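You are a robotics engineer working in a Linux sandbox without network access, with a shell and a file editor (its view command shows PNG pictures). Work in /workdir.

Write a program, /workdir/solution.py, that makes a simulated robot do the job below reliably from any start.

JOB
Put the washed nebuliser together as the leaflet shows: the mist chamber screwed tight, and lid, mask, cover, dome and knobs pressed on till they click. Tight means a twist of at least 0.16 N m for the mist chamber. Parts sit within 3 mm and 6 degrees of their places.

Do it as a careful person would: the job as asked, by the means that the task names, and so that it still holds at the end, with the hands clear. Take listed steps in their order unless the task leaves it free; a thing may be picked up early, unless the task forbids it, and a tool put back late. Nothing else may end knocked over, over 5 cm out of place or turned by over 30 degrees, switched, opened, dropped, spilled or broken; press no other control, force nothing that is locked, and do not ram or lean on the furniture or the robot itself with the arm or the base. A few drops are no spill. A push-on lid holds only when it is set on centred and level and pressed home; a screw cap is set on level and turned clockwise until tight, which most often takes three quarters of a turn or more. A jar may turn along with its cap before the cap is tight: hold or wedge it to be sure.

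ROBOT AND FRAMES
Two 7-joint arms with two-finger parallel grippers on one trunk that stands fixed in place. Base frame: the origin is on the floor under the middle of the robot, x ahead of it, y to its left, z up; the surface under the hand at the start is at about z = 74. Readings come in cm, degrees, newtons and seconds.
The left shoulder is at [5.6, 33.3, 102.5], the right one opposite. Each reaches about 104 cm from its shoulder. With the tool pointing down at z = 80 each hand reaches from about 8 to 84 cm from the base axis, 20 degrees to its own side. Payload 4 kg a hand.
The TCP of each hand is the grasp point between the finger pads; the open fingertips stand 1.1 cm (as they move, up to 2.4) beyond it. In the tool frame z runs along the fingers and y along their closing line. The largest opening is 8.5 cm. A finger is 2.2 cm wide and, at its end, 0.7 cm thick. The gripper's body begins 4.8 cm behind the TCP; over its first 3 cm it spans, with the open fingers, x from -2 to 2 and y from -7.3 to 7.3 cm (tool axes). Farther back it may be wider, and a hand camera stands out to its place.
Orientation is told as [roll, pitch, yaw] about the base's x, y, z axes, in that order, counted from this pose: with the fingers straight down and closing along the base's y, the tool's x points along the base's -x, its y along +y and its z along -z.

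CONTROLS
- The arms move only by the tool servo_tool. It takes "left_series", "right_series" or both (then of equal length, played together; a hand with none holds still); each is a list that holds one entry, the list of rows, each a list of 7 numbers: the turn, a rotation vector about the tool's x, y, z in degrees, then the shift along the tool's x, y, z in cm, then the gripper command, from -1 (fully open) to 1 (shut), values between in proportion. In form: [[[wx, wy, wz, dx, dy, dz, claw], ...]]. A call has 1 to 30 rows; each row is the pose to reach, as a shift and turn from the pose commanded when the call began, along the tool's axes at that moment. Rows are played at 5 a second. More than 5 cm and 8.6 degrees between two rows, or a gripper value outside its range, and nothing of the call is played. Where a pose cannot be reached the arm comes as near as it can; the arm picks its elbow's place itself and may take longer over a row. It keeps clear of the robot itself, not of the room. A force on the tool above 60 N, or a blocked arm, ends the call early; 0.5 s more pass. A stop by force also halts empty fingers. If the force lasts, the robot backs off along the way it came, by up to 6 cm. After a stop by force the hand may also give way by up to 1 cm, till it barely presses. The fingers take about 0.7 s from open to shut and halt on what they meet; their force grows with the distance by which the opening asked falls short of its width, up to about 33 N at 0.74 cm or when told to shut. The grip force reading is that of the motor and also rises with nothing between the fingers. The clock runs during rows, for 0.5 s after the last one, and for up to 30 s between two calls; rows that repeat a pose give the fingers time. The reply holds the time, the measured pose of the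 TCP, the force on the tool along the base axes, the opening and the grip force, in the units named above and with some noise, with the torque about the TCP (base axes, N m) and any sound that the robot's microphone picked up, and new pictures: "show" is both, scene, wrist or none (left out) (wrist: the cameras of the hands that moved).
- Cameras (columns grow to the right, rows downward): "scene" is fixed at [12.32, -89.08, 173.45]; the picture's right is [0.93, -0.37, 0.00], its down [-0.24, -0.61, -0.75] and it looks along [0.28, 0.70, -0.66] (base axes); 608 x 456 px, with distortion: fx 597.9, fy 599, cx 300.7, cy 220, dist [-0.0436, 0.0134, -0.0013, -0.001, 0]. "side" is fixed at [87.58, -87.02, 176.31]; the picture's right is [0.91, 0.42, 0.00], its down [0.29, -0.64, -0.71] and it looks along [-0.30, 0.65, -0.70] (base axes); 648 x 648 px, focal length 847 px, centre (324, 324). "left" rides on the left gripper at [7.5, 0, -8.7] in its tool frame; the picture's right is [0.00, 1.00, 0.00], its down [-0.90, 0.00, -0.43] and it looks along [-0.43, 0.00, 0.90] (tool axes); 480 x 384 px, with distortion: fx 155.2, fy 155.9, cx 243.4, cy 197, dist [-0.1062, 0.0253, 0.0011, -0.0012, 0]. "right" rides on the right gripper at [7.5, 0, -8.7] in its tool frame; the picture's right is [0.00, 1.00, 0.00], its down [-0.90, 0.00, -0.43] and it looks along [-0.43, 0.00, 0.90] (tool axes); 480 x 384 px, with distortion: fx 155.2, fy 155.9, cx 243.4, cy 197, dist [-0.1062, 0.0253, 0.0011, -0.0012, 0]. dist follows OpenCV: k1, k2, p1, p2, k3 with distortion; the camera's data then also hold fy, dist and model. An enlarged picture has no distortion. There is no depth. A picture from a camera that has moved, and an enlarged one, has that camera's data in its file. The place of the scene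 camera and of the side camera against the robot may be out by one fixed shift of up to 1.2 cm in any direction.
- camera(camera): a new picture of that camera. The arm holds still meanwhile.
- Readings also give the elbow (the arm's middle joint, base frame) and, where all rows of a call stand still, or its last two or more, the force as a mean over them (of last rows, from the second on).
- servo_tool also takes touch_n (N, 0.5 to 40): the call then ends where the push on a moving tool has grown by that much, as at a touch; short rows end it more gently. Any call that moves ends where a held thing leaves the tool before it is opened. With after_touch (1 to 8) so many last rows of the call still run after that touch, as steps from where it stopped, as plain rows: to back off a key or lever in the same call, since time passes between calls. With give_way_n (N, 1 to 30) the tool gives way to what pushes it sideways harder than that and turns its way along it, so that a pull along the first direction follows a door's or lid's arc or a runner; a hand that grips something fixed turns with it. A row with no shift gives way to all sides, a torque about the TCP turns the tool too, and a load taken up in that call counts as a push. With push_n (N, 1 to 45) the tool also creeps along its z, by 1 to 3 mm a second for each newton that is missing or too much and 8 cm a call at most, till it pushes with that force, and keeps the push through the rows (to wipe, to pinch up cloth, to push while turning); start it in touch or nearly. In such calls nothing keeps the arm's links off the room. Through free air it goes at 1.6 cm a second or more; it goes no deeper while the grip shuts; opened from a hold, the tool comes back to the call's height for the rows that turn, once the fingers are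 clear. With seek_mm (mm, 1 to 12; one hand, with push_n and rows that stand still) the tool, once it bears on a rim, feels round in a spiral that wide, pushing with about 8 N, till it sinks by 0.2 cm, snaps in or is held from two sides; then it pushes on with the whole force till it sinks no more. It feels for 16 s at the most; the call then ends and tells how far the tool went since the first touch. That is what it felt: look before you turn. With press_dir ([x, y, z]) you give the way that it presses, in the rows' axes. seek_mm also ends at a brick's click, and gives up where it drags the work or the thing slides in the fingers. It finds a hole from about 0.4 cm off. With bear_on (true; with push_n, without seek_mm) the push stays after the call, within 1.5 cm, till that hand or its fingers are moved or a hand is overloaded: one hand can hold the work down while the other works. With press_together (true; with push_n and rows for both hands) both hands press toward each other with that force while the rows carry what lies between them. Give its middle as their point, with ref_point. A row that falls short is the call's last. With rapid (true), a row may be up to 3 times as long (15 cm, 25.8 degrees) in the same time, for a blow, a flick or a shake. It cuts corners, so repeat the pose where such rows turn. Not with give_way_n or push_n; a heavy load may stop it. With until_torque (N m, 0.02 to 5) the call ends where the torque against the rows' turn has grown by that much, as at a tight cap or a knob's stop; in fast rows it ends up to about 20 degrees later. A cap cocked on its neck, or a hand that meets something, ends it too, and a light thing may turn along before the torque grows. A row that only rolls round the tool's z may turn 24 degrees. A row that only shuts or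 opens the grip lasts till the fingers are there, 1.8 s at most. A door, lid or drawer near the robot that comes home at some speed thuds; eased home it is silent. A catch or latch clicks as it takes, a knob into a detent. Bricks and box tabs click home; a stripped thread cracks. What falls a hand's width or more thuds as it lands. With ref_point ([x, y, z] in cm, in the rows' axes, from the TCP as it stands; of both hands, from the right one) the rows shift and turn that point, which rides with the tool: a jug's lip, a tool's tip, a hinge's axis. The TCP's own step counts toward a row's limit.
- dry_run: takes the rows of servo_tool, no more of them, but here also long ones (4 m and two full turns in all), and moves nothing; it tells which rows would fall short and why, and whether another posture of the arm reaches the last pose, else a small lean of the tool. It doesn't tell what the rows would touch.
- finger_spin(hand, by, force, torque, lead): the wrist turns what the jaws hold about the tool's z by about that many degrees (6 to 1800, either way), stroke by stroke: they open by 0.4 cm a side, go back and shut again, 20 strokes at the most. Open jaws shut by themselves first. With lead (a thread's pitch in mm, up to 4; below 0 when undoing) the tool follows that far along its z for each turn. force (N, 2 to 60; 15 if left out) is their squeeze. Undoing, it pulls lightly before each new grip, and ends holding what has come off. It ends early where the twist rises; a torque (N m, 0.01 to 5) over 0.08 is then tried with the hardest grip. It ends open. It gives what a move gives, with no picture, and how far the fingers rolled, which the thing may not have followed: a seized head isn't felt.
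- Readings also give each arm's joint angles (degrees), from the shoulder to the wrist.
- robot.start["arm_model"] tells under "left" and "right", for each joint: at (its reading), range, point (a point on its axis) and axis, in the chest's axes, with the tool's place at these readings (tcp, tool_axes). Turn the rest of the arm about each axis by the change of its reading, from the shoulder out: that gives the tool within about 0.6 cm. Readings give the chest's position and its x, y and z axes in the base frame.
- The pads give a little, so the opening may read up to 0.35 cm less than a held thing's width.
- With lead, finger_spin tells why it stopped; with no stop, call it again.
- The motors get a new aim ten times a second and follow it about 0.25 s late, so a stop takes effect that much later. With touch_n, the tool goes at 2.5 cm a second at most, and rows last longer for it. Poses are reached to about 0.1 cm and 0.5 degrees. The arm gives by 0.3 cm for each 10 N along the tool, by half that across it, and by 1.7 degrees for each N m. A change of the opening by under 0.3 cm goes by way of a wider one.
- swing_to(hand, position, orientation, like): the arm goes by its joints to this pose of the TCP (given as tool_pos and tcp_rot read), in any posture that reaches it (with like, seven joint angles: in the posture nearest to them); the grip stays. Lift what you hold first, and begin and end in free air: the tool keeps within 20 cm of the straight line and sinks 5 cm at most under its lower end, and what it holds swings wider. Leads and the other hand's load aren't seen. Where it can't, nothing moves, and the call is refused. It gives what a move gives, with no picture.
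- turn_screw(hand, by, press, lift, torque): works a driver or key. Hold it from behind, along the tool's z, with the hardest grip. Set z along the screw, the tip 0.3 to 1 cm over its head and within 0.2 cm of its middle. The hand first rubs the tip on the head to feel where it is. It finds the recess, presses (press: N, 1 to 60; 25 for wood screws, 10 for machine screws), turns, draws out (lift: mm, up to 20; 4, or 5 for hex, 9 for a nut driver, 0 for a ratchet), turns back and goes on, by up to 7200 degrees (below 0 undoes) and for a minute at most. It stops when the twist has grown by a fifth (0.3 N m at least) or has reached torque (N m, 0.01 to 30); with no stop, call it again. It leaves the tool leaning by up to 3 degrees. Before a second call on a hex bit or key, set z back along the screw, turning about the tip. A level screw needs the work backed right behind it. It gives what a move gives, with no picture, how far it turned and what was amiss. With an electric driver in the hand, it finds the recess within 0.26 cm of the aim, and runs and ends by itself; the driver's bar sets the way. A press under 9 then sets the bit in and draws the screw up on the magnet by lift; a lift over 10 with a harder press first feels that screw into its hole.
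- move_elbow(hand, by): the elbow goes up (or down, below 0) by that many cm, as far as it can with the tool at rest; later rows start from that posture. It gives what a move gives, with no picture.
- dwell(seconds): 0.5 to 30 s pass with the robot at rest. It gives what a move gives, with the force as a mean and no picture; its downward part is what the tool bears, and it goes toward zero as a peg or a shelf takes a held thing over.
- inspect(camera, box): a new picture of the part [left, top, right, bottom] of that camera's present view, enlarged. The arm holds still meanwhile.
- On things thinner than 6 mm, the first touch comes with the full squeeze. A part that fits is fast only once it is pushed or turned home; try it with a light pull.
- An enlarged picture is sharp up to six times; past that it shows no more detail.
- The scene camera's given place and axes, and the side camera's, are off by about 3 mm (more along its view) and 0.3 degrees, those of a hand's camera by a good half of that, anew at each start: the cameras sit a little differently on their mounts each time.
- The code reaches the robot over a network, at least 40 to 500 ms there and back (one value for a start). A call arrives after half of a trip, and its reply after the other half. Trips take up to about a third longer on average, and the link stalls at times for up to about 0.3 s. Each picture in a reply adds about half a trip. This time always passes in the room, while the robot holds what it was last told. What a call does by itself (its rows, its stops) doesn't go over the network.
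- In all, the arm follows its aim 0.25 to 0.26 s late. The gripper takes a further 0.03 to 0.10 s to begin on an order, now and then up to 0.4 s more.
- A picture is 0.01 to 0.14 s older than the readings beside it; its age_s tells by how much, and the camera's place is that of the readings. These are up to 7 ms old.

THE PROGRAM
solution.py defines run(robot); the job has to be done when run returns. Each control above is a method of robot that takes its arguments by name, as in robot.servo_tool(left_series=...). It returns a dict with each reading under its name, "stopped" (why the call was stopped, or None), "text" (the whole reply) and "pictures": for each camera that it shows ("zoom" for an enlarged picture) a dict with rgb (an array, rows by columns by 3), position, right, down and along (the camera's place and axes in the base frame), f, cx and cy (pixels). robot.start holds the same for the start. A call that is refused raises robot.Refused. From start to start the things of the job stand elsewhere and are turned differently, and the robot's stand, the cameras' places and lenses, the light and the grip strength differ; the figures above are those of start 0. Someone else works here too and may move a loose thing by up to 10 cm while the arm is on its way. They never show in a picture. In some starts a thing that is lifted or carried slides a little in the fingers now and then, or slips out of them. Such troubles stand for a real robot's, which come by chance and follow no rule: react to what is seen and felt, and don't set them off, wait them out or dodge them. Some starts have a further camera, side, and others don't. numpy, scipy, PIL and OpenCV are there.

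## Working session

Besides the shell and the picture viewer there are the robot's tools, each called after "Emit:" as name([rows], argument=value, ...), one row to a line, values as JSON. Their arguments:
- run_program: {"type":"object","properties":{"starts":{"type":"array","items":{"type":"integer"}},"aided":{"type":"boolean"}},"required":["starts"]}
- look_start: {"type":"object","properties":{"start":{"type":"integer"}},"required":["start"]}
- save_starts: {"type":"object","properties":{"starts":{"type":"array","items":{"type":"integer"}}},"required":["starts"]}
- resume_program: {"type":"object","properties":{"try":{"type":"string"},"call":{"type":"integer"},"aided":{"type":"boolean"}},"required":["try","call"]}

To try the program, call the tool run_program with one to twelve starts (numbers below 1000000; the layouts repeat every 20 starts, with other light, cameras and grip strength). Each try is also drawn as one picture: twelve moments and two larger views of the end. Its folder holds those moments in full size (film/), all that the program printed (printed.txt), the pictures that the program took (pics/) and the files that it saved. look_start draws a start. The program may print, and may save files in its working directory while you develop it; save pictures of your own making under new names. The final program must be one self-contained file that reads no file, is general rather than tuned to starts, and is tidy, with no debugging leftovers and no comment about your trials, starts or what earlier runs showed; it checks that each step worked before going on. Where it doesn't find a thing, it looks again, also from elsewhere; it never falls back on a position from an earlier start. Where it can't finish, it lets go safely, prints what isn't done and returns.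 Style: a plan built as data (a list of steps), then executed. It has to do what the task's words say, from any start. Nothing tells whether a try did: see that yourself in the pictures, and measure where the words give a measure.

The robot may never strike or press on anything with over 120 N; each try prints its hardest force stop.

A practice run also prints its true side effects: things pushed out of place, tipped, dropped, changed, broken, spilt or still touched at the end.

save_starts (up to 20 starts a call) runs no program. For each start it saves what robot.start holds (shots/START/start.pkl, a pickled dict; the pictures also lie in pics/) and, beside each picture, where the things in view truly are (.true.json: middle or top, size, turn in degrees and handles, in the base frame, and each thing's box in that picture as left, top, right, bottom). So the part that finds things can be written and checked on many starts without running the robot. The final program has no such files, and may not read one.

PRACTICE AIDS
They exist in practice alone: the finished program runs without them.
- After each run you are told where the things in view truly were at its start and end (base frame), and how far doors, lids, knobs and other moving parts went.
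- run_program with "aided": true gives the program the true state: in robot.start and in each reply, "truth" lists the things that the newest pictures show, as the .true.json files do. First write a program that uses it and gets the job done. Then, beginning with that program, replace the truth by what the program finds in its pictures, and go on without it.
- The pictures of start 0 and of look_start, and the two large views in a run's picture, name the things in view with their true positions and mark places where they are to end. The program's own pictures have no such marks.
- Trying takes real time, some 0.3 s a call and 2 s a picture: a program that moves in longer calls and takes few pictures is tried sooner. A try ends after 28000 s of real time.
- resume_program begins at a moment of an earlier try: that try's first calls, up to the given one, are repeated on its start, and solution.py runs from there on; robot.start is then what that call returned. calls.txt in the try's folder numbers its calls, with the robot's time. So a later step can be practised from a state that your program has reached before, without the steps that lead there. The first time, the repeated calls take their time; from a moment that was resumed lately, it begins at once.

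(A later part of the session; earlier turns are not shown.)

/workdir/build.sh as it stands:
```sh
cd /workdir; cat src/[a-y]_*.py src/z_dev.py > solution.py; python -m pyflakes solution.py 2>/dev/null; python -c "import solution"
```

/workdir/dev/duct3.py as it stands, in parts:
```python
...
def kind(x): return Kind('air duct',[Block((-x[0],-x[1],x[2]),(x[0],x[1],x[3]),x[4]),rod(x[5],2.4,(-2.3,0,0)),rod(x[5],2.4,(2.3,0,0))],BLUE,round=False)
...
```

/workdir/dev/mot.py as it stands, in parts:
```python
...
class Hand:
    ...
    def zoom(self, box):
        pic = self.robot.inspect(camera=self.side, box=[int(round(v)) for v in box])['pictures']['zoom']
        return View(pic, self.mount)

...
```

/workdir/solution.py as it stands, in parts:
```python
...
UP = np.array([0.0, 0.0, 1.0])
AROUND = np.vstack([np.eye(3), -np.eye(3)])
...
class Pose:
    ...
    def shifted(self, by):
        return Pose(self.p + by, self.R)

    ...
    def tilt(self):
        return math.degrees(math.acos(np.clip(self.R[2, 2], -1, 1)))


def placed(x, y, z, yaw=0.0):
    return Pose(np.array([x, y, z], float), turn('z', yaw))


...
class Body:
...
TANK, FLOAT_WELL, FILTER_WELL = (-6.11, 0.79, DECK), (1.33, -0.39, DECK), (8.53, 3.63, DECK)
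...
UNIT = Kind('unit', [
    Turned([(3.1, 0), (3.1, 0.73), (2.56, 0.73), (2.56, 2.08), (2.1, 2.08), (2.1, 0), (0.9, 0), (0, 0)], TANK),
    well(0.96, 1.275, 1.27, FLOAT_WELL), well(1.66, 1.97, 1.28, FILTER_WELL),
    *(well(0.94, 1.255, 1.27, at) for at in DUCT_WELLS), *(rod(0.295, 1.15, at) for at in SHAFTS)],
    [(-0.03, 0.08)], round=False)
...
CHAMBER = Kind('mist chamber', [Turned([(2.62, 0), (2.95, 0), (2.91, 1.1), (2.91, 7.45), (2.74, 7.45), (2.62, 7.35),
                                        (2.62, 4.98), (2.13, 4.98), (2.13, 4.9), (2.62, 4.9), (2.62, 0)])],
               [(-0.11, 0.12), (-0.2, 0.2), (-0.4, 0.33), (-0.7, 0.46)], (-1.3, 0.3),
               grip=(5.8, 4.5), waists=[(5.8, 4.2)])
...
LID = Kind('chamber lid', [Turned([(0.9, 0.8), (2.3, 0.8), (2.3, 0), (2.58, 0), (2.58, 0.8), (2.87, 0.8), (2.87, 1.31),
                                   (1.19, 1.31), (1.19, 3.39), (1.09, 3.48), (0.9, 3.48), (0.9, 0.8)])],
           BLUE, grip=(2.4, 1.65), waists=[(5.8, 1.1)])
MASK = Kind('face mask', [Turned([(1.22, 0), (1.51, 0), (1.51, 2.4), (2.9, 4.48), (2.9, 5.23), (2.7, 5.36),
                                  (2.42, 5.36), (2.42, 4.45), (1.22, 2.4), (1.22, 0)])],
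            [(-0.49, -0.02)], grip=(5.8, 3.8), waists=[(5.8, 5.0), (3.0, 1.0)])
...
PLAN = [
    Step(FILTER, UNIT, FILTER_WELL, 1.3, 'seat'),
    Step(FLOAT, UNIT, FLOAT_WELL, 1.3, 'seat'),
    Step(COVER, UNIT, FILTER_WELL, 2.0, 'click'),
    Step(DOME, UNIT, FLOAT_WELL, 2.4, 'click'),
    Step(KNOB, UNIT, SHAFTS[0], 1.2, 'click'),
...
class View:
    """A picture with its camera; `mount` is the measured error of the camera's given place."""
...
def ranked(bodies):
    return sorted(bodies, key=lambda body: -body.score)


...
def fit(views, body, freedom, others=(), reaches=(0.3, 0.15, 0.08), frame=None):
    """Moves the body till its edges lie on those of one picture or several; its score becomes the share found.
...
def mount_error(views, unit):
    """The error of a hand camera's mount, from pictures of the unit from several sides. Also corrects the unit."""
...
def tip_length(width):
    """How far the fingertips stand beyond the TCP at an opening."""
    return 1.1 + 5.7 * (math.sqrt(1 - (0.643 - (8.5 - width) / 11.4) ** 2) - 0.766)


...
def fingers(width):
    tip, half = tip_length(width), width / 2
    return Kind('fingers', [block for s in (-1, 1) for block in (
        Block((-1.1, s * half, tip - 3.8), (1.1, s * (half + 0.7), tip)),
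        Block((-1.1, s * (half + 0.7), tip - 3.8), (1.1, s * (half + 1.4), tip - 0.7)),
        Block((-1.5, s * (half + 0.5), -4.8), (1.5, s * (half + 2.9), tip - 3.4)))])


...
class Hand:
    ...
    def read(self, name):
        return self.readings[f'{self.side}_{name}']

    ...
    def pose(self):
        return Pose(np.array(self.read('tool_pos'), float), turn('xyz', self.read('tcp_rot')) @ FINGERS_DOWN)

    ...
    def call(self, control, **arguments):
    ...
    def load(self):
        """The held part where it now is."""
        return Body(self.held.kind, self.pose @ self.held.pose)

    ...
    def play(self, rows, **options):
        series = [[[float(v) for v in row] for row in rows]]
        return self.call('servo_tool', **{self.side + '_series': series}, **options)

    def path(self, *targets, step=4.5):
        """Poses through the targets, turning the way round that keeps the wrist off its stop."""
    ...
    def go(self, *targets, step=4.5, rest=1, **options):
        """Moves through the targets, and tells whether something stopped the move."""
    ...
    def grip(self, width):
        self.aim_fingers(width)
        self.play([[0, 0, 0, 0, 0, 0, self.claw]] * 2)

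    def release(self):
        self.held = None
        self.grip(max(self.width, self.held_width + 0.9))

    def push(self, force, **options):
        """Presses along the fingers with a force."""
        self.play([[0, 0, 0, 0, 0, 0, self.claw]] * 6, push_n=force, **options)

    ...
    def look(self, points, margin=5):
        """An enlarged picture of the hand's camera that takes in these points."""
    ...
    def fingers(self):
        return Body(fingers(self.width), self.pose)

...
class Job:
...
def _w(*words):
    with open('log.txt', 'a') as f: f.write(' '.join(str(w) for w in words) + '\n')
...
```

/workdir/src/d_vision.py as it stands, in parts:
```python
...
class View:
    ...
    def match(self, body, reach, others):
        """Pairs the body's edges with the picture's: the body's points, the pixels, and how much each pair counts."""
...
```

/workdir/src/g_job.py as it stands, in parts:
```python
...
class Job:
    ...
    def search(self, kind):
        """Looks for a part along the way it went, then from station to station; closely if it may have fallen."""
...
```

View /workdir/v/a.png

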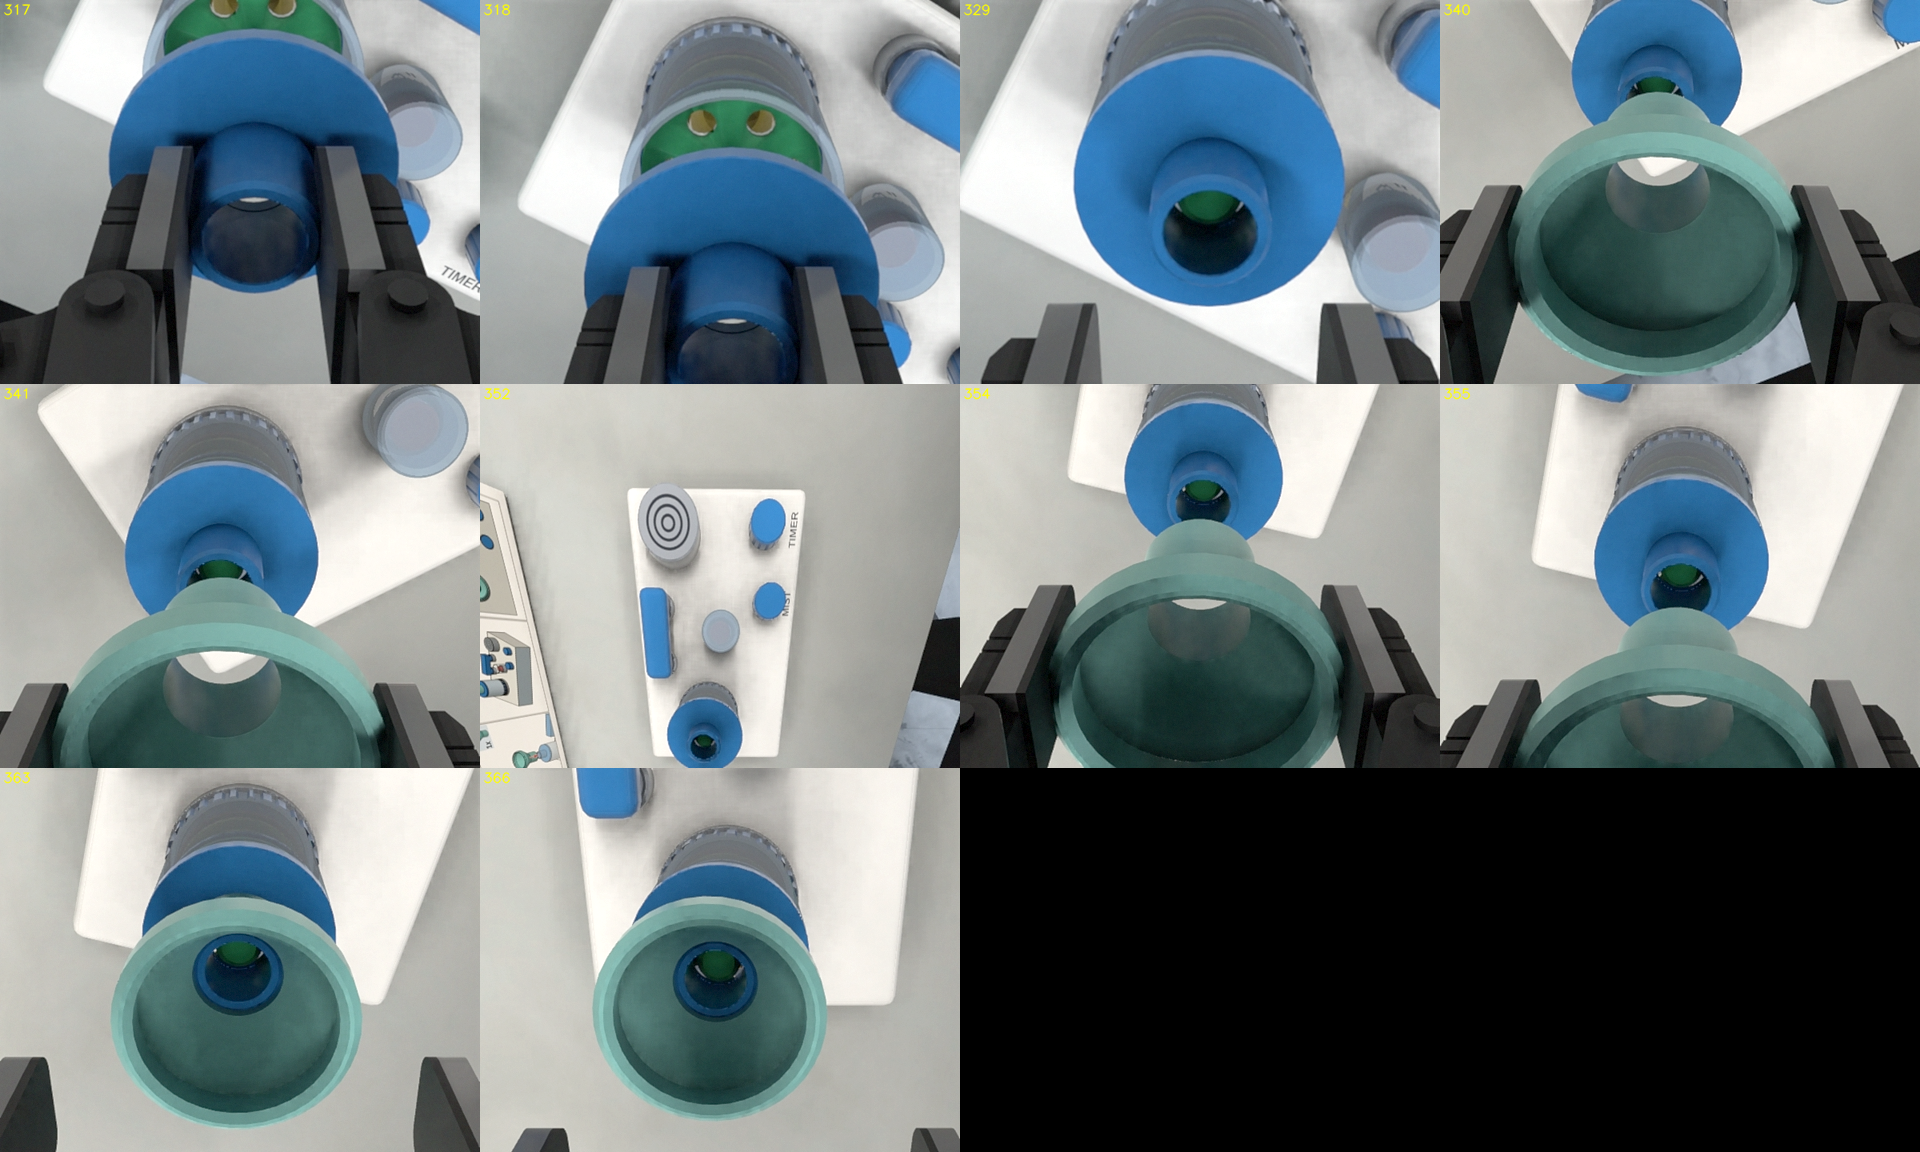

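```bash
cd /workdir; sed -n 200,330p src/d_vision.py; cat runs/022_start64/pics/341_zoom.json; grep -n -A22 "hold face" runs/023_start64/log.txt | cut -c1-260
```

```text
def mount_error(views, unit):
    """The error of a hand camera's mount, from pictures of the unit from several sides. Also corrects the unit."""
    def misses(x):
        for view in views:
            view.remount(x[3:])
        pose = unit.pose @ placed(x[0], x[1], 0, x[2])
        return np.concatenate([(view.project(pose.out(points)) - pixels).ravel() / view.scale(pose.p)
                               for view, points, pixels in marks] + [0.3 * x[3:]])

    for depths, least in ((np.linspace(-1.2, 1.2, 7), 0.55), ([0], 0.65)):
        marks = []
        for view in views:
            tries = [align(view, Body(UNIT, unit.pose.shifted(depth * view.camera.R[:, 2])), 1.0) for depth in depths]
            seen = ranked(fit(view, body, [0.5, 0.5, 0.4, 0.3, 0.3, 2], reaches=(0.2, 0.1, 0.06))
                          for body in ranked(tries)[:2])[0]
            if seen.score > least:
                points = UNIT.skin[view.shows(seen.skin())][::5]
                marks.append((view, points, view.project(seen.pose.out(points))))
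        if len(marks) < 3:
            return None
        x = least_squares(misses, np.zeros(9)).x
        if abs(misses(x)).mean() > 0.1:
            return None
        unit.pose = unit.pose @ placed(x[0], x[1], 0, x[2])
    return x[3:]


def colouring(view, body, others=()):
    """The share of what shows of the body that has its colour."""
    points = body.outline(view.eye)[0]
    seen = np.all([view.shows(points)] + [~other.hides(points, view.eye) for other in others], 0)
    return sample(view.likeness(body.kind), view.project(points[seen][None])).mean() if seen.any() else 0.0


def sightings(view, kind, known=()):
    """The likeliest bodies of a kind that stand on the table in a picture."""
    likeness, found = view.likeness(kind), []
    for pixel in view.spots(kind, view.unexplained(kind, known), 6):
        x, y, _ = view.on_level(pixel, TABLE + kind.height / 2)
        tries = [slide(view, Body(kind, placed(x, y, TABLE, yaw)), 0.55 * kind.size, likeness=likeness)
                 for yaw in range(0, 1 if kind.round else 180, 15)]
        body = ranked(tries)[0]
        if body.score > 0.3:
            fit(view, body, [0.5, 0.5, 0, 0, 0, 10 * (not kind.round)])
            body.score *= max(filling(view, body, np.zeros((1, 3)), likeness)[0], 0) * view.shows(body.skin()).mean()
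            found.append(body)
    return found


def attitudes(kind):
    """Ways for a part to be turned, some 20 degrees from each other."""
    return [turn('z', yaw) @ turn('x', tilt) @ turn('z', twist) for tilt in np.linspace(0, 180, 11)
            for yaw in np.linspace(0, 360, 1 + int(19 * math.sin(math.radians(tilt))), endpoint=False)
            for twist in range(0, 1 if kind.round else 180, 20)]


def locate(views, kind, near, known):
    """A part near a point, however it lies on the table or on known things, from pictures taken from several sides."""
    def grounded(body):
        return abs(min([body.foot() - TABLE] + [other.distance(body.skin()).min() for other in known])) < 0.7

    steps = np.linspace(-4, 4, 21)
    points = near + lattice(steps, steps, steps * 1.5)
    points = points[(points[:, 2] > TABLE + 0.5) & np.all([view.shows(points) for view in views], 0)]
    if not len(points):
        return None
    likenesses = [view.unexplained(kind, known) for view in views]
    merit = sum(sample(view.patches(kind, likeness, near), view.project(points[None]))[0]
                for view, likeness in zip(views, likenesses))
    middle = points[merit.argmax()]
    likenesses = [np.maximum(likeness, 0.5 * view.likeness(kind)) for view, likeness in zip(views, likenesses)]
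    known = [body for body in known if body.distance(middle[None])[0] < kind.size + 4]
    level = TABLE + DECK * any(body.kind is HOUSING and body.hides(middle[None], middle - 99 * UP)[0] for body in known)
    tries = [Body(kind, Pose(middle - R[:, 2] * kind.height / 2, R)) for R in attitudes(kind)]
    tries += [Body(kind, body.pose.shifted((level - body.foot()) * UP))
              for body in tries if abs(level - body.foot()) > 0.7]
    for span, keep in ((0.4 + 0.25 * kind.size, 40), (0.15 + 0.08 * kind.size, 14)):
        shifts = lattice(*[np.linspace(-span, span, 5)] * 3)
        grains = [cv2.GaussianBlur(view.grain, (0, 0), span / 5 * view.scale(middle)) for view in views]
        hidden = known if len(tries) <= 40 else ()
        for body in tries:
            merit = sum(2 * agreement(view, body, shifts, hidden, grain) + filling(view, body, shifts, likeness)
                        for view, grain, likeness in zip(views, grains, likenesses))
            body.pose, body.score = body.pose.shifted(shifts[merit.argmax()]), merit.max()
        tries = ranked(tries)[:keep]
    freedom, reaches = [0.5, 0.5, 0.5, 12, 12, 12], (0.4, 0.3, 0.2, 0.12, 0.08)
    tries = [fit(views, body, freedom, known, reaches) for body in tries]
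    best = max(tries, key=lambda body: body.support)
    tries += [fit(views, Body(kind, body.pose.shifted(rise * UP)), freedom, known, reaches[1:])
              for body in (best, best.reversed()) for rise in (-1, -0.5, 0, 0.5, 1, level - body.foot())]
    best = max(filter(grounded, tries), key=lambda body: body.support, default=None)
    return best.reversed() if best and kind.reversible and best.pose.tilt() > 90 else best


def sight_unit(views, carried=(), guesses=()):
    """The unit as these pictures show it: a plan of its light deck and dark sockets is laid over theirs.

    carried: the parts on it, in its own frame; guesses: poses that it may have.
    """
    def relief(plan, known):
        return known * (plan - cv2.GaussianBlur(plan * known, (0, 0), 5) / (cv2.GaussianBlur(known, (0, 0), 5) + 1e-3))

    xs, ys, near = np.arange(10, 95, 0.35), np.arange(-55, 55, 0.35), np.arange(-45, 46) * 0.35
    level = lattice(xs, ys, [TABLE + DECK + 0.5]).reshape(len(xs), len(ys), 3)
    total, weights = 0, 1e-6
    for view in views:
        known = view.shows(level).astype(np.float32)
        weight = known / (1 + (np.linalg.norm(level[..., :2] - view.eye[:2], axis=2) / 12) ** 4)
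        total = total + weight * np.clip(relief(sample(view.colour[..., 2], view.project(level)), known), -0.25, 0.25)
        weights = weights + weight
    plan, spots = (total / weights).astype(np.float32), lattice(near, near, [DECK - 0.1])
    deck, sockets = (Body(kind, placed(0, 0, 0)).hides(spots - UP * (kind is HOUSING), 1e4 * UP)
                     for kind in (HOUSING, RINGS))
    stamp = relief((deck - 1.8 * sockets).reshape(91, 91).astype(np.float32), np.ones((91, 91), np.float32))
    best = []
    for yaw in range(0, 360, 3):
        turned = cv2.warpAffine(stamp, cv2.getRotationMatrix2D((45, 45), yaw, 1), (91, 91))
        _, merit, _, (j, i) = cv2.minMaxLoc(cv2.matchTemplate(plan, turned, cv2.TM_CCORR))
        best.append((merit, xs[i + 45], ys[j + 45], TABLE, yaw))
    peaks = [peak for i, peak in enumerate(best) if peak > best[i - 1] and peak > best[(i + 1) % len(best)]]
    tries = [Body(UNIT, pose) for pose in [*guesses, *(placed(*peak[1:]) for peak in sorted(peaks)[-5:])]]
    tries = [align(max(views, key=lambda view: view.shows(unit.skin()).mean()), unit, 1.0,
                   [Body(body.kind, unit.pose @ body.pose) for body in carried]) for unit in tries]
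    return max(tries, key=lambda unit: unit.support)

{"position": [61.37, 0.19, 108.94], "right": [-0.5023, -0.8647, -0.0082], "down": [-0.7797, 0.4488, 0.4367], "along": [-0.3739, 0.2257, -0.8996], "f": 699.8, "cx": 232.1, "cy": 227.1, "age_s": 0.043}303:#[63] hold face mask (0.75, array([-0.  , -0.01,  0.08]), 0.1) (0.75, array([-0.03, -0.01,  0.09]), 0.3) 
304-#[64] base 0.98 [0.07 0.03 0.  ]
305-533.0 l servo n=3  -> [55.03, 4.22, 99.0] [0.0, 0.0, 150.0] F[0.4, -0.3, 0.6] w5.7 J[31, 38, 1, 62, -1, 80, 0]
306-534.4 l servo n=3  -> [54.97, 4.1, 98.29] [0.0, 0.0, 150.0] F[0.7, -0.9, -0.6] w5.7 J[31, 38, 1, 63, -1, 78, 0]
307-535.6 l servo n=3  -> [55.04, 4.18, 98.4] [0.0, 0.0, 150.0] F[-0.5, 0.3, -0.2] w5.7 J[31, 38, 1, 63, -1, 79, 0]
308-536.8 l servo n=3  -> [55.03, 4.17, 98.39] [0.0, 0.0, 150.0] F[0.1, 0.5, -0.1] w5.7 J[31, 38, 1, 63, -1, 79, 0]
309-538.0 l servo n=3  -> [54.94, 4.08, 98.28] [0.0, 0.0, 150.0] F[-0.5, 0.5, -0.6] w5.7 J[31, 38, 1, 63, -1, 78, 0]
310-539.2 l servo n=3  -> [55.03, 4.17, 98.39] [0.0, 0.0, 150.0] F[0.1, 0.6, -1.2] w5.7 J[31, 38, 1, 63, -1, 79, 0]
311-543.2 l servo n=17 {'touch_n': 3} -> [54.91, 4.18, 95.62] [0.2, 0.1, 150.0] F[0.4, -1.0, -1.6] w5.7 J[31, 39, 1, 67, -1, 74, 0] heard: snap stopped in row 17 (left hand): TOUCH
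312-#    touch 3 [-0.07  0.04 -0.03]
313-545.0 l servo n=6 {'push_n': 12} -> [54.95, 4.13, 95.61] [0.1, 0.4, 149.9] F[-3.3, 3.1, 10.3] w5.7 J[31, 39, 1, 67, -1, 74, 0]
314-#    press 12 [-0.03 -0.01 -0.04] snap
315-546.8 l servo n=6 {'push_n': 2} -> [54.94, 4.13, 95.61] [0.1, 0.2, 149.8] F[0.1, 1.0, 1.9] w5.7 J[31, 39, 1, 67, -1, 74, 0]
316-548.0 l servo n=2  -> [54.97, 4.13, 95.44] [0.0, 0.2, 149.8] F[-0.6, 0.6, -0.2] w6.61 J[31, 39, 1, 67, -1, 74, 0]
317-549.6 l servo n=5  -> [54.96, 4.1, 100.96] [0.0, 0.2, 149.8] F[-1.3, -0.3, -0.1] w6.61 J[31, 37, 1, 60, 0, 82, 0]
318-#[65] check 0.81 [-0.04  0.04 -0.12] 0.5
319-552.8 l servo n=10  -> [53.98, 5.55, 101.1] [0.0, -0.3, 90.3] F[-0.6, 0.3, 0.3] w6.61 J[23, 36, -13, 63, 8, 82, 55]
320-#[66] unit 0.85 [ 0.15 -0.02  0.  ]
321-#[67] check 0.9 [-0.02  0.05 -0.13] 0.2
322-#[68] check 0.92 [-0.07  0.06 -0.14] 0.9
323-#[69] check 0.93 [-0.06  0.06  0.05] 0.5
324-#[70] check 0.98 [-0.05  0.03  0.02] 0.7
325-#[71] check 0.97 [-0.05  0.02 -0.03] 0.2
```

```bash
cd /workdir; cat > dev/m64.py <<'E'
import sys,json,glob; sys.path.insert(0,'/workdir'); sys.path.insert(0,'/workdir/dev')
from solution import *
from PIL import Image
import builtins
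print=builtins.print
d='/workdir/runs/022_start64/pics/'
def V(n,m=np.zeros(6)):
    p=json.load(open(d+f'{n:03d}_zoom.json')); p['rgb']=np.array(Image.open(d+f'{n:03d}_zoom.png').convert('RGB')); return View(p,m)
ns=[int(f.split('/')[-1][:3]) for f in sorted(glob.glob(d+'*zoom.png'))]
print(ns[:20])
unit=Body(UNIT,placed(54,-2,74,-90))
m=mount_error([V(n) for n in (33,35,38)],unit); print(m,unit.pose.p)
tank=unit.pose.out(TANK)
for n in (318,329,340,341,352,354,355,363,365,366):
    v=V(n,m)
    ch=Body(CHAMBER,placed(*tank[:2],81.9)); lid=Body(LID,placed(*tank[:2],88.6)); mask=Body(MASK,placed(*tank[:2],89.8))
    out=[]
    hid=[]
    if n in(340,341,354,355):
        # tool pose from camera
        R=v.given.R@np.linalg.inv(np.array([[0,1,0],[-.9,0,-.43],[-.43,0,.9]]).T); R=Rotation.from_matrix(R).as_matrix()
        tool=Pose(v.given.p-R@[7.5,0,-8.7],R)
        mk=Body(MASK,placed(*(tool.p-UP*(MASK.tips+tip_length(5.8)))))
        f=Body(fingers(5.7),tool)
        best=ranked(fit(v,Body(MASK,mk.pose.shifted(dz*UP)),[.3,.3,.3,3,3,0],[f],(0.4,0.3,.15,.08)) for dz in (0,.3,.6,.9))[0]
        print(n,'held',round(best.score,2),(best.pose.p-mk.pose.p),round(best.pose.tilt(),1),tool.p)
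        hid=[f,best]
    bs=[ch] if n==318 else [ch,lid,mask] if n>360 else [ch,lid]
    for b in bs:
        p0=b.pose.p
        fit(v,b,[.1,.1,.3,2,2,0],hid+[o for o in bs if o is not b],(0.3,.15,.08,.05))
        out.append(f'{b.kind.name} {b.score:.2f} {b.pose.p-p0} {b.pose.tilt():.1f}')
    print(n,*out,sep=' | ')
E
OMP_NUM_THREADS=1 python dev/m64.py
```

```text
[7, 10, 12, 14, 17, 19, 23, 25, 28, 30, 33, 35, 38, 42, 45, 47, 51, 57, 60, 61]
[ 0.23  0.1  -0.41  0.1   0.   -0.05] [54.04 -1.85 74.  ]
318 | mist chamber 0.38 [ 0.09 -0.03 -0.04] 0.9
329 | mist chamber 0.44 [ 0.06 -0.16 -0.16] 0.3 | chamber lid 0.59 [ 0.19 -0.31 -0.08] 3.5
340 held 0.75 [-0.17  0.12 -0.05] 1.2 [ 54.87   4.03 100.28]
340 | mist chamber 0.95 [ 0.05 -0.02  0.02] 0.9 | chamber lid 0.94 [ 0.04 -0.02  0.  ] 0.3
341 held 0.8 [-0.14  0.12  0.  ] 1.1 [ 54.87   4.05 100.29]
341 | mist chamber 0.86 [ 0.07 -0.06 -0.24] 1.1 | chamber lid 0.97 [ 0.05 -0.03  0.03] 0.4
352 | mist chamber 0.90 [-0.06 -0.24  0.24] 3.8 | chamber lid 0.76 [-0.02  0.07 -0.01] 0.2
354 held 0.67 [-0.15  0.29  1.07] 2.5 [ 54.87   4.33 100.55]
354 | mist chamber 0.88 [ 0.03 -0.25 -0.25] 2.5 | chamber lid 0.94 [-0.03 -0.01  0.13] 0.4
355 held 0.64 [-0.11  0.23  1.19] 2.4 [ 54.86   4.34 100.53]
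355 | mist chamber 0.92 [ 0.04 -0.28 -0.08] 3.2 | chamber lid 0.96 [-0.01 -0.02  0.14] 0.4
363 | mist chamber 0.86 [ 0.05 -0.08  0.06] 2.0 | chamber lid 0.93 [-0.02 -0.01  0.15] 0.5 | face mask 0.86 [-0.04  0.08  0.02] 0.3
365 | mist chamber 0.87 [-0.07 -0.25  0.22] 4.1 | chamber lid 0.85 [-0.01  0.06  0.29] 2.7 | face mask 0.81 [0.   0.   0.02] 0.3
366 | mist chamber 0.89 [-0.06 -0.23  0.  ] 2.8 | chamber lid 0.90 [-0.  -0.   0.2] 0.8 | face mask 0.90 [ 0.01  0.03 -0.01] 0.1
```

```bash
cd /workdir; cat dev/t7.py; grep -h -B2 -A6 "pop" runs/0{1,2}*/log.txt | cut -c1-230 | head -90; ls dev
```

```text
_look_over = Job.look_over; _once = set()
def look_over(self):
    if 'pull' not in _once:
        _once.add('pull'); b = self.bench
        step = PLAN[[4, 6, 12, 2][int(b.unit.pose.p[0] * 1000) % 4]]; body = b.mounted.pop(step); b.loose.append(body)
        _w('!! PULL', step.part.name)
        g = max((g for h in self.hands for g in b.placings(h, step)[:1]), key=lambda g: g.merit)
        self.take(g, body); g.hand.go(g.hand.pose.shifted(4 * UP), step=0.5); self.set_down(g.hand, step)
        b.loose.clear(); b.mounted[step] = Body(step.part, b.seat_of(step))
    return _look_over(self)
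Job.look_over = look_over
_c2 = Hand.call
def _faked(self, control, **a):
    r = _c2(self, control, **a)
    if control == 'finger_spin' and 'spin' not in _once:
        _once.add('spin'); r = dict(r); r['fingers rolled'] = 100; _w('!! FAKE STUCK')
    return r
Hand.call = _faked
_rel = Hand.release
def _release(self):
    _rel(self)
    if 'snap' in self.heard and 'pop' not in _once:
        _once.add('pop'); self.heard += 'pop'; _w('!! FAKE POP')
Hand.release = _release
601.4 r servo n=7 {'touch_n': 7} -> [56.71, -12.16, 92.76] [0.1, -0.2, -164.6] F[-1.2, 0.8, -8.3] w2.33 j7=-8.4 heard: snap stopped in row 5 (right hand): TOUCH
#    touch 7 [0.05 0.05 0.16]
603.6 r servo n=2  -> [56.96, -12.15, 93.27] [0.2, 0.7, -164.7] F[-0.6, -0.9, 0.3] w3.24 j7=-8.6 heard: pop
605.3 r servo n=5  -> [56.82, -12.14, 99.05] [0.3, 0.0, -164.7] F[0.9, 0.6, 0.0] w3.24 j7=-8.4
#[62] check 0.61 [ 0.11 -0.01  0.01] 2.6
608.9 r servo n=9  -> [38.24, 6.52, 88.32] [0.1, -0.1, -134.8] F[0.3, 0.5, -0.3] w7.8 j7=-12.4
611.6 r servo n=4 {'touch_n': 6} -> [38.09, 6.95, 83.69] [0.0, -0.1, -134.9] F[-0.2, -1.2, 0.6] w7.8 j7=-13.5
#[63] pick face mask right [(0.51, array([-0.02,  0.05,  0.  ]))] 2.0
613.3 r servo n=2  -> [38.43, 6.69, 82.23] [-0.2, 0.3, -135.2] F[-0.2, -0.1, 0.0] w7.8 j7=-13.5
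--
768.5 r servo n=2  -> [51.18, -4.18, 83.86] [-0.6, -40.0, -78.0] F[-2.0, -3.2, 9.3] w2.7 J[63, 63, 32, 61, 6, 83, 59]
#[80] grip 0.62 [-0.02  0.04  0.02]
775.9 r servo n=22  -> [38.8, -3.86, 87.62] [0.5, 50.5, 140.8] F[0.5, -0.3, -0.7] w2.7 J[93, 47, 33, 103, 31, 56, -127] heard: pop
780.3 r servo n=6 {'touch_n': 6} -> [38.83, -4.06, 78.91] [0.2, 50.7, 140.2] F[0.0, -0.4, 0.1] w2.7 J[92, 58, 32, 103, 29, 47, -133]
781.9 r servo n=6 {'touch_n': 4} -> [38.85, -3.99, 77.53] [0.1, 50.7, 140.2] F[0.1, 1.2, 1.3] w2.7 J[92, 60, 32, 103, 29, 46, -134] stopped in row 5 (right hand): TOUCH
783.0 r servo n=3 {'touch_n': 4} -> [38.84, -3.99, 77.54] [0.1, 50.6, 140.2] F[-0.1, -0.3, 0.6] w2.7 J[92, 60, 32, 103, 28, 46, -134] stopped in row 2 (right hand): TOUCH
#    down [40.   -4.99 76.75] 0 75.88 1.7
784.5 r servo n=2  -> [38.83, -3.99, 77.53] [-0.6, 50.9, 139.6] F[-0.1, 0.7, 0.1] w4.76 J[92, 60, 32, 103, 29, 45, -135]
786.2 r servo n=5  -> [38.82, -4.01, 83.12] [-0.6, 50.7, 139.2] F[-0.3, 0.0, 0.8] w4.76 J[93, 52, 33, 104, 29, 51, -131]
--
204.9 r servo n=2  -> [60.0, -7.29, 83.81] [0.1, -0.2, -150.0] F[2.1, -1.5, 0.6] w4.53 J[27, 50, 4, 68, -3, 62, 7]
206.7 r servo n=6 {'push_n': 12} -> [60.0, -7.29, 83.81] [0.1, -0.1, -150.0] F[-1.9, -2.8, 11.6] w4.53 J[27, 50, 4, 68, -3, 62, 7]
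#    press 12 [ 0.06 -0.07  0.  ] snappop
208.6 r servo n=6 {'push_n': 20} -> [60.01, -7.28, 83.79] [0.1, 0.1, -150.0] F[-4.6, -5.0, 19.4] w4.53 J[27, 50, 4, 69, -3, 62, 7]
#    press 20 [ 0.07 -0.06 -0.02] snappop
210.4 r servo n=6 {'push_n': 30} -> [60.06, -7.25, 83.55] [0.1, 0.4, -150.0] F[-6.1, -6.1, 27.8] w4.53 J[27, 50, 4, 69, -3, 61, 7]
#    press 30 [ 0.12 -0.03 -0.26] snappop
!! filter cover: it did not click
212.3 r servo n=6  -> [59.92, -7.19, 87.58] [0.0, -0.3, -150.1] F[0.5, 0.3, -0.5] w4.53 J[27, 48, 4, 66, -3, 67, 6] heard: pop
215.0 r servo n=10  -> [54.92, -6.99, 100.9] [-0.3, 0.1, -90.2] F[0.9, -0.4, 0.3] w4.53 J[22, 36, -12, 63, 7, 82, 58]
#[15] unit 0.67 [-0.09 -0.1   0.  ]
220.2 r servo n=16  -> [59.77, -7.43, 88.59] [-0.1, 0.4, 165.2] F[-0.3, 0.6, -0.2] w4.53 J[32, 46, 12, 67, -10, 68, -34]
#[16] hold filter cover (0.51, array([-0.01, -0.01,  0.88]), 0.2) (0.87, array([-0.15, -0.02, -0.28]), 0.3) SLID
#[17] base 0.82 [-0.08  0.09  0.  ]
222.7 r servo n=3  -> [59.94, -7.41, 86.77] [-0.1, 0.4, 165.2] F[-0.2, 0.3, 0.2] w4.53 J[31, 48, 12, 68, -10, 65, -34]
--
805.6 r servo n=2  -> [50.85, -3.78, 83.8] [0.5, 0.1, -150.1] F[0.0, -2.2, 0.6] w2.68 J[33, 42, 0, 84, 0, 53, -4]
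#[75] grip 0.99 [ 0.01 -0.01 -0.  ]
808.5 r servo n=10  -> [50.89, -3.67, 87.81] [0.4, 0.1, -150.0] F[-0.3, 0.0, 0.1] w2.68 J[33, 39, 0, 82, 0, 59, -3] heard: pop
810.8 r servo n=6  -> [37.43, -0.13, 92.01] [-0.3, 0.3, -139.9] F[-0.1, -1.0, 0.9] w2.68 J[44, 27, -3, 96, 1, 57, -7]
816.7 r servo n=8 {'touch_n': 6} -> [37.42, -0.01, 79.21] [-0.2, 0.3, -139.9] F[-0.3, 0.6, -0.6] w2.68 J[44, 39, -2, 104, 2, 37, -8]
818.6 r servo n=6 {'touch_n': 4} -> [37.56, -0.07, 77.15] [0.4, 0.0, -139.9] F[-0.3, -1.1, -0.2] w2.68 J[45, 42, -2, 104, 3, 35, -9]
820.1 r servo n=8 {'touch_n': 4} -> [37.6, -0.01, 76.79] [0.4, 0.0, -140.4] F[0.4, -0.4, -0.3] w2.68 J[45, 42, -2, 104, 3, 34, -9] stopped in row 4 (right hand): TOUCH
#    down [37.61  0.02 74.86] 0 73.99 2.0
821.3 r servo n=2  -> [37.6, -0.01, 76.79] [0.4, 0.0, -140.4] F[0.3, 0.5, -0.4] w4.7 J[45, 42, -2, 104, 3, 34, -9]
--
196.0 r servo n=2  -> [51.14, -12.79, 83.74] [-0.1, 0.1, -149.8] F[0.0, 0.4, 0.2] w4.56 J[26, 38, 3, 94, -3, 48, 9]
197.8 r servo n=6 {'push_n': 12} -> [51.14, -12.79, 83.73] [0.0, 0.1, -149.8] F[-2.7, -2.5, 10.8] w4.56 J[26, 38, 3, 94, -3, 48, 9]
#    press 12 [-0.01 -0.02 -0.12] snappop
199.6 r servo n=6 {'push_n': 20} -> [51.15, -12.79, 83.73] [0.0, 0.2, -149.9] F[-5.5, -1.8, 20.6] w4.56 J[26, 38, 3, 94, -3, 48, 9]
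#    press 20 [ 0.   -0.02 -0.12] snappop
201.3 r servo n=6 {'push_n': 30} -> [51.29, -12.72, 83.23] [0.0, 0.7, -149.8] F[-5.7, -2.1, 26.6] w4.49 J[26, 38, 3, 94, -3, 47, 9]
#    press 30 [ 0.14  0.05 -0.62] snappop
!! filter cover: it did not click
203.1 r servo n=6  -> [51.17, -12.66, 87.67] [-0.1, 0.1, -149.8] F[0.1, -0.3, -0.1] w4.49 J[26, 35, 3, 91, -2, 54, 8] heard: pop
205.9 r servo n=10  -> [47.87, -11.81, 101.04] [0.2, 0.0, -90.0] F[-0.9, 0.5, 0.3] w4.49 J[18, 24, -12, 83, 5, 73, 58]
#[15] unit 0.65 [-0.03 -0.05  0.  ]
210.9 r servo n=16  -> [50.86, -13.1, 88.53] [0.3, -0.1, 165.0] F[-0.7, 0.2, 0.5] w4.49 J[32, 34, 14, 91, -9, 56, -31]
#[16] hold filter cover (0.47, array([-0.  ,  0.02, -0.05]), 0.4) (0.85, array([-0.2 , -0.02, -0.53]), 1.4) SLID
#[17] base 0.85 [-0.04  0.05  0.  ]
213.8 r servo n=4  -> [51.21, -12.9, 86.6] [0.2, -0.1, 165.1] F[0.2, 0.6, 0.2] w4.49 J[32, 36, 13, 92, -9, 53, -31]
--
769.8 r servo n=2  -> [42.92, -7.74, 83.85] [-0.1, -0.1, -165.0] F[0.5, 1.0, 1.2] w2.67 J[50, 34, 23, 104, -18, 46, -2]
#[75] grip 0.98 [-0.02  0.11 -0.  ]
772.6 r servo n=10  -> [43.0, -7.73, 87.77] [-0.1, -0.1, -165.0] F[0.8, -0.6, -0.4] w2.67 J[51, 31, 24, 101, -16, 52, -4] heard: pop
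774.9 r servo n=7  -> [32.28, 7.82, 92.1] [-0.2, 0.1, -140.0] F[0.6, 0.0, 0.1] w2.67 J[68, 31, 17, 90, -10, 60, -8]
780.8 r servo n=8 {'touch_n': 6} -> [32.54, 7.24, 79.24] [0.1, -0.3, -140.0] F[-0.9, -0.2, -0.5] w2.67 J[66, 42, 15, 98, -15, 42, -4]
782.6 r servo n=6 {'touch_n': 4} -> [32.5, 7.63, 77.07] [0.1, -0.3, -140.0] F[0.3, -0.3, 0.1] w2.67 J[66, 44, 14, 98, -15, 40, -4]
784.0 r servo n=8 {'touch_n': 4} -> [32.51, 7.75, 76.88] [0.1, -0.3, -140.0] F[-0.1, -0.4, 0.5] w2.67 J[66, 45, 14, 98, -15, 40, -4] stopped in row 4 (right hand): TOUCH
#    down [32.6   7.67 74.9 ] 0 74.02 2.0
785.2 r servo n=2  -> [32.49, 7.66, 76.89] [0.1, -0.3, -140.0] F[-0.1, 0.6, 1.1] w4.73 J[66, 45, 14, 98, -15, 39, -4]
--
242.1 r servo n=2  -> [52.25, -13.86, 83.66] [-0.2, 0.2, -164.9] F[-0.1, 1.0, -0.5] w4.61 J[27, 39, 8, 93, -7, 49, -2]
244.2 r servo n=6 {'push_n': 12} -> [52.24, -13.87, 83.66] [-0.2, 0.3, -164.9] F[-2.9, -1.5, 11.2] w4.61 J[27, 39, 8, 93, -6, 49, -2]
#    press 12 [ 0.01 -0.02 -0.13] snappop
246.5 r servo n=6 {'push_n': 20} -> [52.24, -13.87, 83.66] [-0.2, 0.4, -164.9] F[-6.8, -2.1, 20.2] w4.61 J[27, 39, 8, 93, -6, 49, -2]
#    press 20 [ 0.01 -0.02 -0.13] snappop
248.6 r servo n=6 {'push_n': 30} -> [52.24, -13.87, 83.64] [-0.2, 0.5, -164.9] F[-9.0, -4.1, 29.4] w4.61 J[27, 38, 8, 93, -6, 48, -2]
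#    press 30 [ 0.01 -0.02 -0.15] snappop
!! filter cover: it did not click
250.7 r servo n=6  -> [52.34, -13.91, 88.09] [-0.2, 0.2, -164.9] F[0.6, 0.3, 0.2] w4.61 J[27, 35, 8, 90, -6, 55, -2] heard: pop
254.1 r servo n=12  -> [48.98, -12.86, 100.93] [0.1, -0.1, -90.2] F[0.8, 0.5, 0.7] w4.61 J[18, 25, -11, 82, 5, 74, 60]
#[15] unit 0.7 [ 0.04 -0.03  0.  ]
258.7 r servo n=6  -> [51.93, -13.76, 88.7] [-0.1, 0.0, -120.1] F[0.6, 0.1, 0.0] w4.61 J[20, 34, -4, 90, 2, 56, 35]
#[16] hold filter cover (0.92, array([ 0.  , -0.02, -0.11]), 0.2) (0.92, array([-0.03, -0.02, -0.09]), 0.9) 
#[17] base 0.8 [-0.    0.02  0.  ]
262.6 r servo n=3  -> [52.32, -13.91, 86.67] [-0.1, 0.0, -120.0] F[-0.1, 0.7, -0.1] w4.61 J[20, 36, -4, 90, 3, 53, 36]
--
961.6 r servo n=2  -> [44.23, -8.74, 83.86] [0.0, -0.1, -165.0] F[-1.7, 0.8, 2.1] w2.68 J[33, 34, 2, 102, -2, 44, -16]
#[75] grip 0.91 [-0.02  0.07  0.  ]
base.py
cand.pkl
cand.py
duct.pkl
duct.py
duct2.py
duct3.py
duct4.py
ed.py
evalset.py
exam.py
g1.py
g2.py
holds.py
holdtest.py
ins.py
layouts.pkl
lib.py
lies.py
lint.py
loc.py
located.pkl
m64.py
mkset.py
mot.py
ns.py
pick.py
plan.py
prof.py
profiles.pkl
reach.py
rec.py
rules.py
set.pkl
sum.py
surv.py
t1.py
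t2.py
t3.py
t4.py
t5.py
t6.py
t7.py
view.py
vis.py
```

```bash
cd /workdir; python - <<'E'
import glob,re,collections
C=collections.defaultdict(list)
for f in sorted(glob.glob('runs/0*/log.txt')):
    part=None
    for l in open(f):
        m=re.match(r'#\[\d+\] hold (\w+ \w+)',l)
        if m: part=m.group(1)
        if 'heard' in l and 'snap' in l:
            o=re.search(r"\{(.*?)\}",l)
            C[part].append(o.group(1) if o else '-')
for k,v in C.items(): print(k,collections.Counter(v))
E
grep -l "pop" runs/*/log.txt
```

```text
None Counter({"'touch_n': 8": 2, "'touch_n': 3": 2, "'touch_n': 10": 2})
filter cover Counter({"'touch_n': 3": 22, "'touch_n': 7": 9, "'touch_n': 12": 3, "'push_n': 9, 'seek_mm': 2": 3})
float dome Counter({"'touch_n': 3": 13, "'touch_n': 7": 13, "'push_n': 9, 'seek_mm': 2": 4, "'push_n': 9, 'seek_mm': 4, 'press_dir': [-0.001745328365898309, 0.0017453257076118663, 0.9999969538288951]": 1, "'push_n': 9, 'seek_mm': 4, 'press_dir': [0.0017453283658983092, -5.421010862427522e-20, 0.9999984769132879]": 1, "'push_n': 9, 'seek_mm': 4, 'press_dir': [0.0017453283658983084, 0.001745325707611866, 0.999996953828895]": 1, "'push_n': 9, 'seek_mm': 4, 'press_dir': [0.0069812602979615525, -0.005235836234674429, 0.9999619232868698]": 1})
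control knob Counter({"'touch_n': 3": 28, "'touch_n': 7": 21, "'push_n': 9, 'seek_mm': 2": 10, "'push_n': 12": 3, "'push_n': 9, 'seek_mm': 4, 'press_dir': [-0.04884976979561326, 0.0034864840568450254, 0.9988000522726443]": 1, "'push_n': 9, 'seek_mm': 4, 'press_dir': [-0.05059294007671332, -0.0034861811375663174, 0.9987132726440909]": 1, "'push_n': 9, 'seek_mm': 4, 'press_dir': [0.07149744433268591, -0.0017408616917531892, 0.9974392637421412]": 1, "'push_n': 9, 'seek_mm': 4, 'press_dir': [0.054078812984775286, 0.0017427743751099838, 0.9985351494682774]": 1, "'push_n': 9, 'seek_mm': 4, 'press_dir': [0.05059294007671331, -0.0017430932236652853, 0.9987178360480041]": 1, "'push_n': 9, 'seek_mm': 4, 'press_dir': [-0.001745328365898309, -0.0017453257076118663, 0.9999969538288952]": 1, "'push_n': 9, 'seek_mm': 4, 'press_dir': [0.03489949670250097, 0.003488525004695823, 0.9993847383881762]": 1, "'touch_n': 12": 1})
chamber lid Counter({"'push_n': 12": 15, "'touch_n': 12": 7, "'push_n': 20": 5, "'touch_n': 7": 2, "'touch_n': 5": 1})
face mask Counter({"'touch_n': 3": 18, "'touch_n': 7": 8, "'push_n': 12": 2, "'push_n': 9, 'seek_mm': 4, 'press_dir': [0.003490651415223732, 0.0034906301489807763, 0.9999878153526973]": 1, "'push_n': 9, 'seek_mm': 2": 1})
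runs/014_start5/log.txt
runs/019_start2/log.txt
runs/021_start42/log.txt
runs/021_start48/log.txt
runs/021_start49/log.txt
```

```bash
cd /workdir; cat > dev/t8.py <<'E'

PLAN[:] = [PLAN[i] for i in (2, 3, 4, 9, 11, 12)]
_click = Job.click
def _tz(hand):
    hand.look(hand.pose.p + 8 * AROUND)
    t = _T.get('truth') or []
    _w('!! TRUTH', [(a['name'], a.get('middle')) for a in t if any(k in a['name'] for k in ('lid', 'mask', 'cover', 'dome', 'knob')) and a.get('middle', [0,0,0])[2] > 80])
def click(self, hand):
    held = hand.held
    _click(self, hand)
    _w('!! EXPERIMENT', held.kind.name); _tz(hand)
    hand.grip(0); hand.heard = ''
    p0 = hand.pose
    hand.go(p0.shifted(0.6 * UP), step=0.1, rest=0, touch_n=2)
    hand.call('dwell', seconds=1); _w('   mean', hand.read('mean force'))
    for k in range(14):
        hand.play([[0, 0, 0, 0, 0, -0.06, 1]] * 3); _w('   mean', hand.read('mean force'))
        if 'pop' in hand.heard: break
    _tz(hand)
    hand.heard = ''
    for f in (3, 6, 9, 12, 15, 20, 25):
        hand.push(f)
        if hand.heard: _tz(hand); hand.heard = ''
    hand.push(2); _tz(hand)
    if held.kind in (LID, MASK):
        _w('!! SIDE')
        for axis in (0, 1):
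            hand.heard = ''; n = 0
            for k in range(8):
                hand.play([[0, 0, 0, 0.05 * (axis == 0), 0.05 * (axis == 1), 0, 1]] * 3); _w('   mean', hand.read('mean force'), hand.read('moment')); n += 1
                if hand.heard: break
            hand.play([[0, 0, 0, -0.05 * n * (axis == 0), -0.05 * n * (axis == 1), 0, 1]] * 3); _tz(hand)
            hand.push(12); hand.push(20); hand.push(2); _tz(hand)
    hand.release()
Job.click = click
E
sh build.sh; cat dev/t8.py >> solution.py; python -c "
import json;print(json.load(open('shots/1/pics/000_scene.true.json'))[:1] if isinstance(json.load(open('shots/1/pics/000_scene.true.json')),list) else list(json.load(open('shots/1/pics/000_scene.true.json')).items())[:1])" 2>&1 | cut -c1-600; ls shots | head -3; ls shots/* | head
```

```text
[('time_s', 0.0)]
0
1
10
shots/0:
pics
start.pkl

shots/1:
pics
start.pkl

shots/10:
pics
```

```bash
cd /workdir; python -c "
import json;t=json.load(open('shots/1/pics/000_scene.true.json'));print(t.keys());print([v[:2] if isinstance(v,list) else v for v in t.values()])"; python -c "
import pickle;L=pickle.load(open('runs/021_start42/notes.pkl','rb'));print(str(L[-1][-1])[:700])"
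```

```text
dict_keys(['time_s', 'things'])
[0.0, [{'name': 'nebuliser unit', 'centre': [43.9, -2.8, 78.6], 'size': [23.0, 14.5, 9.2], 'yaw': -90.0, 'tilt': 0, 'foot_top_z': [74.0, 83.2], 'box': [268, 179, 403, 308]}, {'name': 'tank seal', 'centre': [57.6, 10.4, 74.7], 'size': [5.0, 5.0, 1.3], 'yaw': 89.0, 'tilt': 0, 'foot_top_z': [74.0, 75.3], 'box': [421, 233, 447, 254]}]]
[{'name': 'nebuliser unit', 'centre': [55.0, 0.4, 78.6], 'size': [23.0, 14.5, 9.2], 'yaw': -83.0, 'tilt': 0, 'foot_top_z': [74.0, 83.2]}, {'name': 'tank seal', 'centre': [55.0, 6.7, 83.1], 'size': [5.0, 5.0, 1.3], 'yaw': 0.0, 'tilt': 0, 'foot_top_z': [82.4, 83.7]}, {'name': 'solution cup', 'centre': [55.0, 6.7, 83.4], 'size': [4.7, 4.7, 3.7], 'yaw': 34.0, 'tilt': 0, 'foot_top_z': [81.5, 85.2]}, {'name': 'splash guard', 'centre': [55.0, 6.6, 88.7], 'size': [5.0, 5.0, 3.2], 'yaw': -9.0, 'tilt': 0, 'foot_top_z': [87.1, 90.3]}, {'name': 'air duct', 'centre': [60.0, 0.2, 83.0], 'size': [6.8, 2.2, 4.0], 'yaw': 97.0, 'tilt': 0, 'foot_top_z': [81.0, 85.0]}, {'name': 'air filter', 'centre': [59.6, -7
```

```bash
cd /workdir; sed -i "s/a.get('middle')) for/a.get('centre'), a['tilt']) for/; s/a.get('middle', \[0,0,0\])\[2\]/a['centre'][2]/" dev/t8.py; sh build.sh; cat dev/t8.py >> solution.py
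```

```text
(no output)
```

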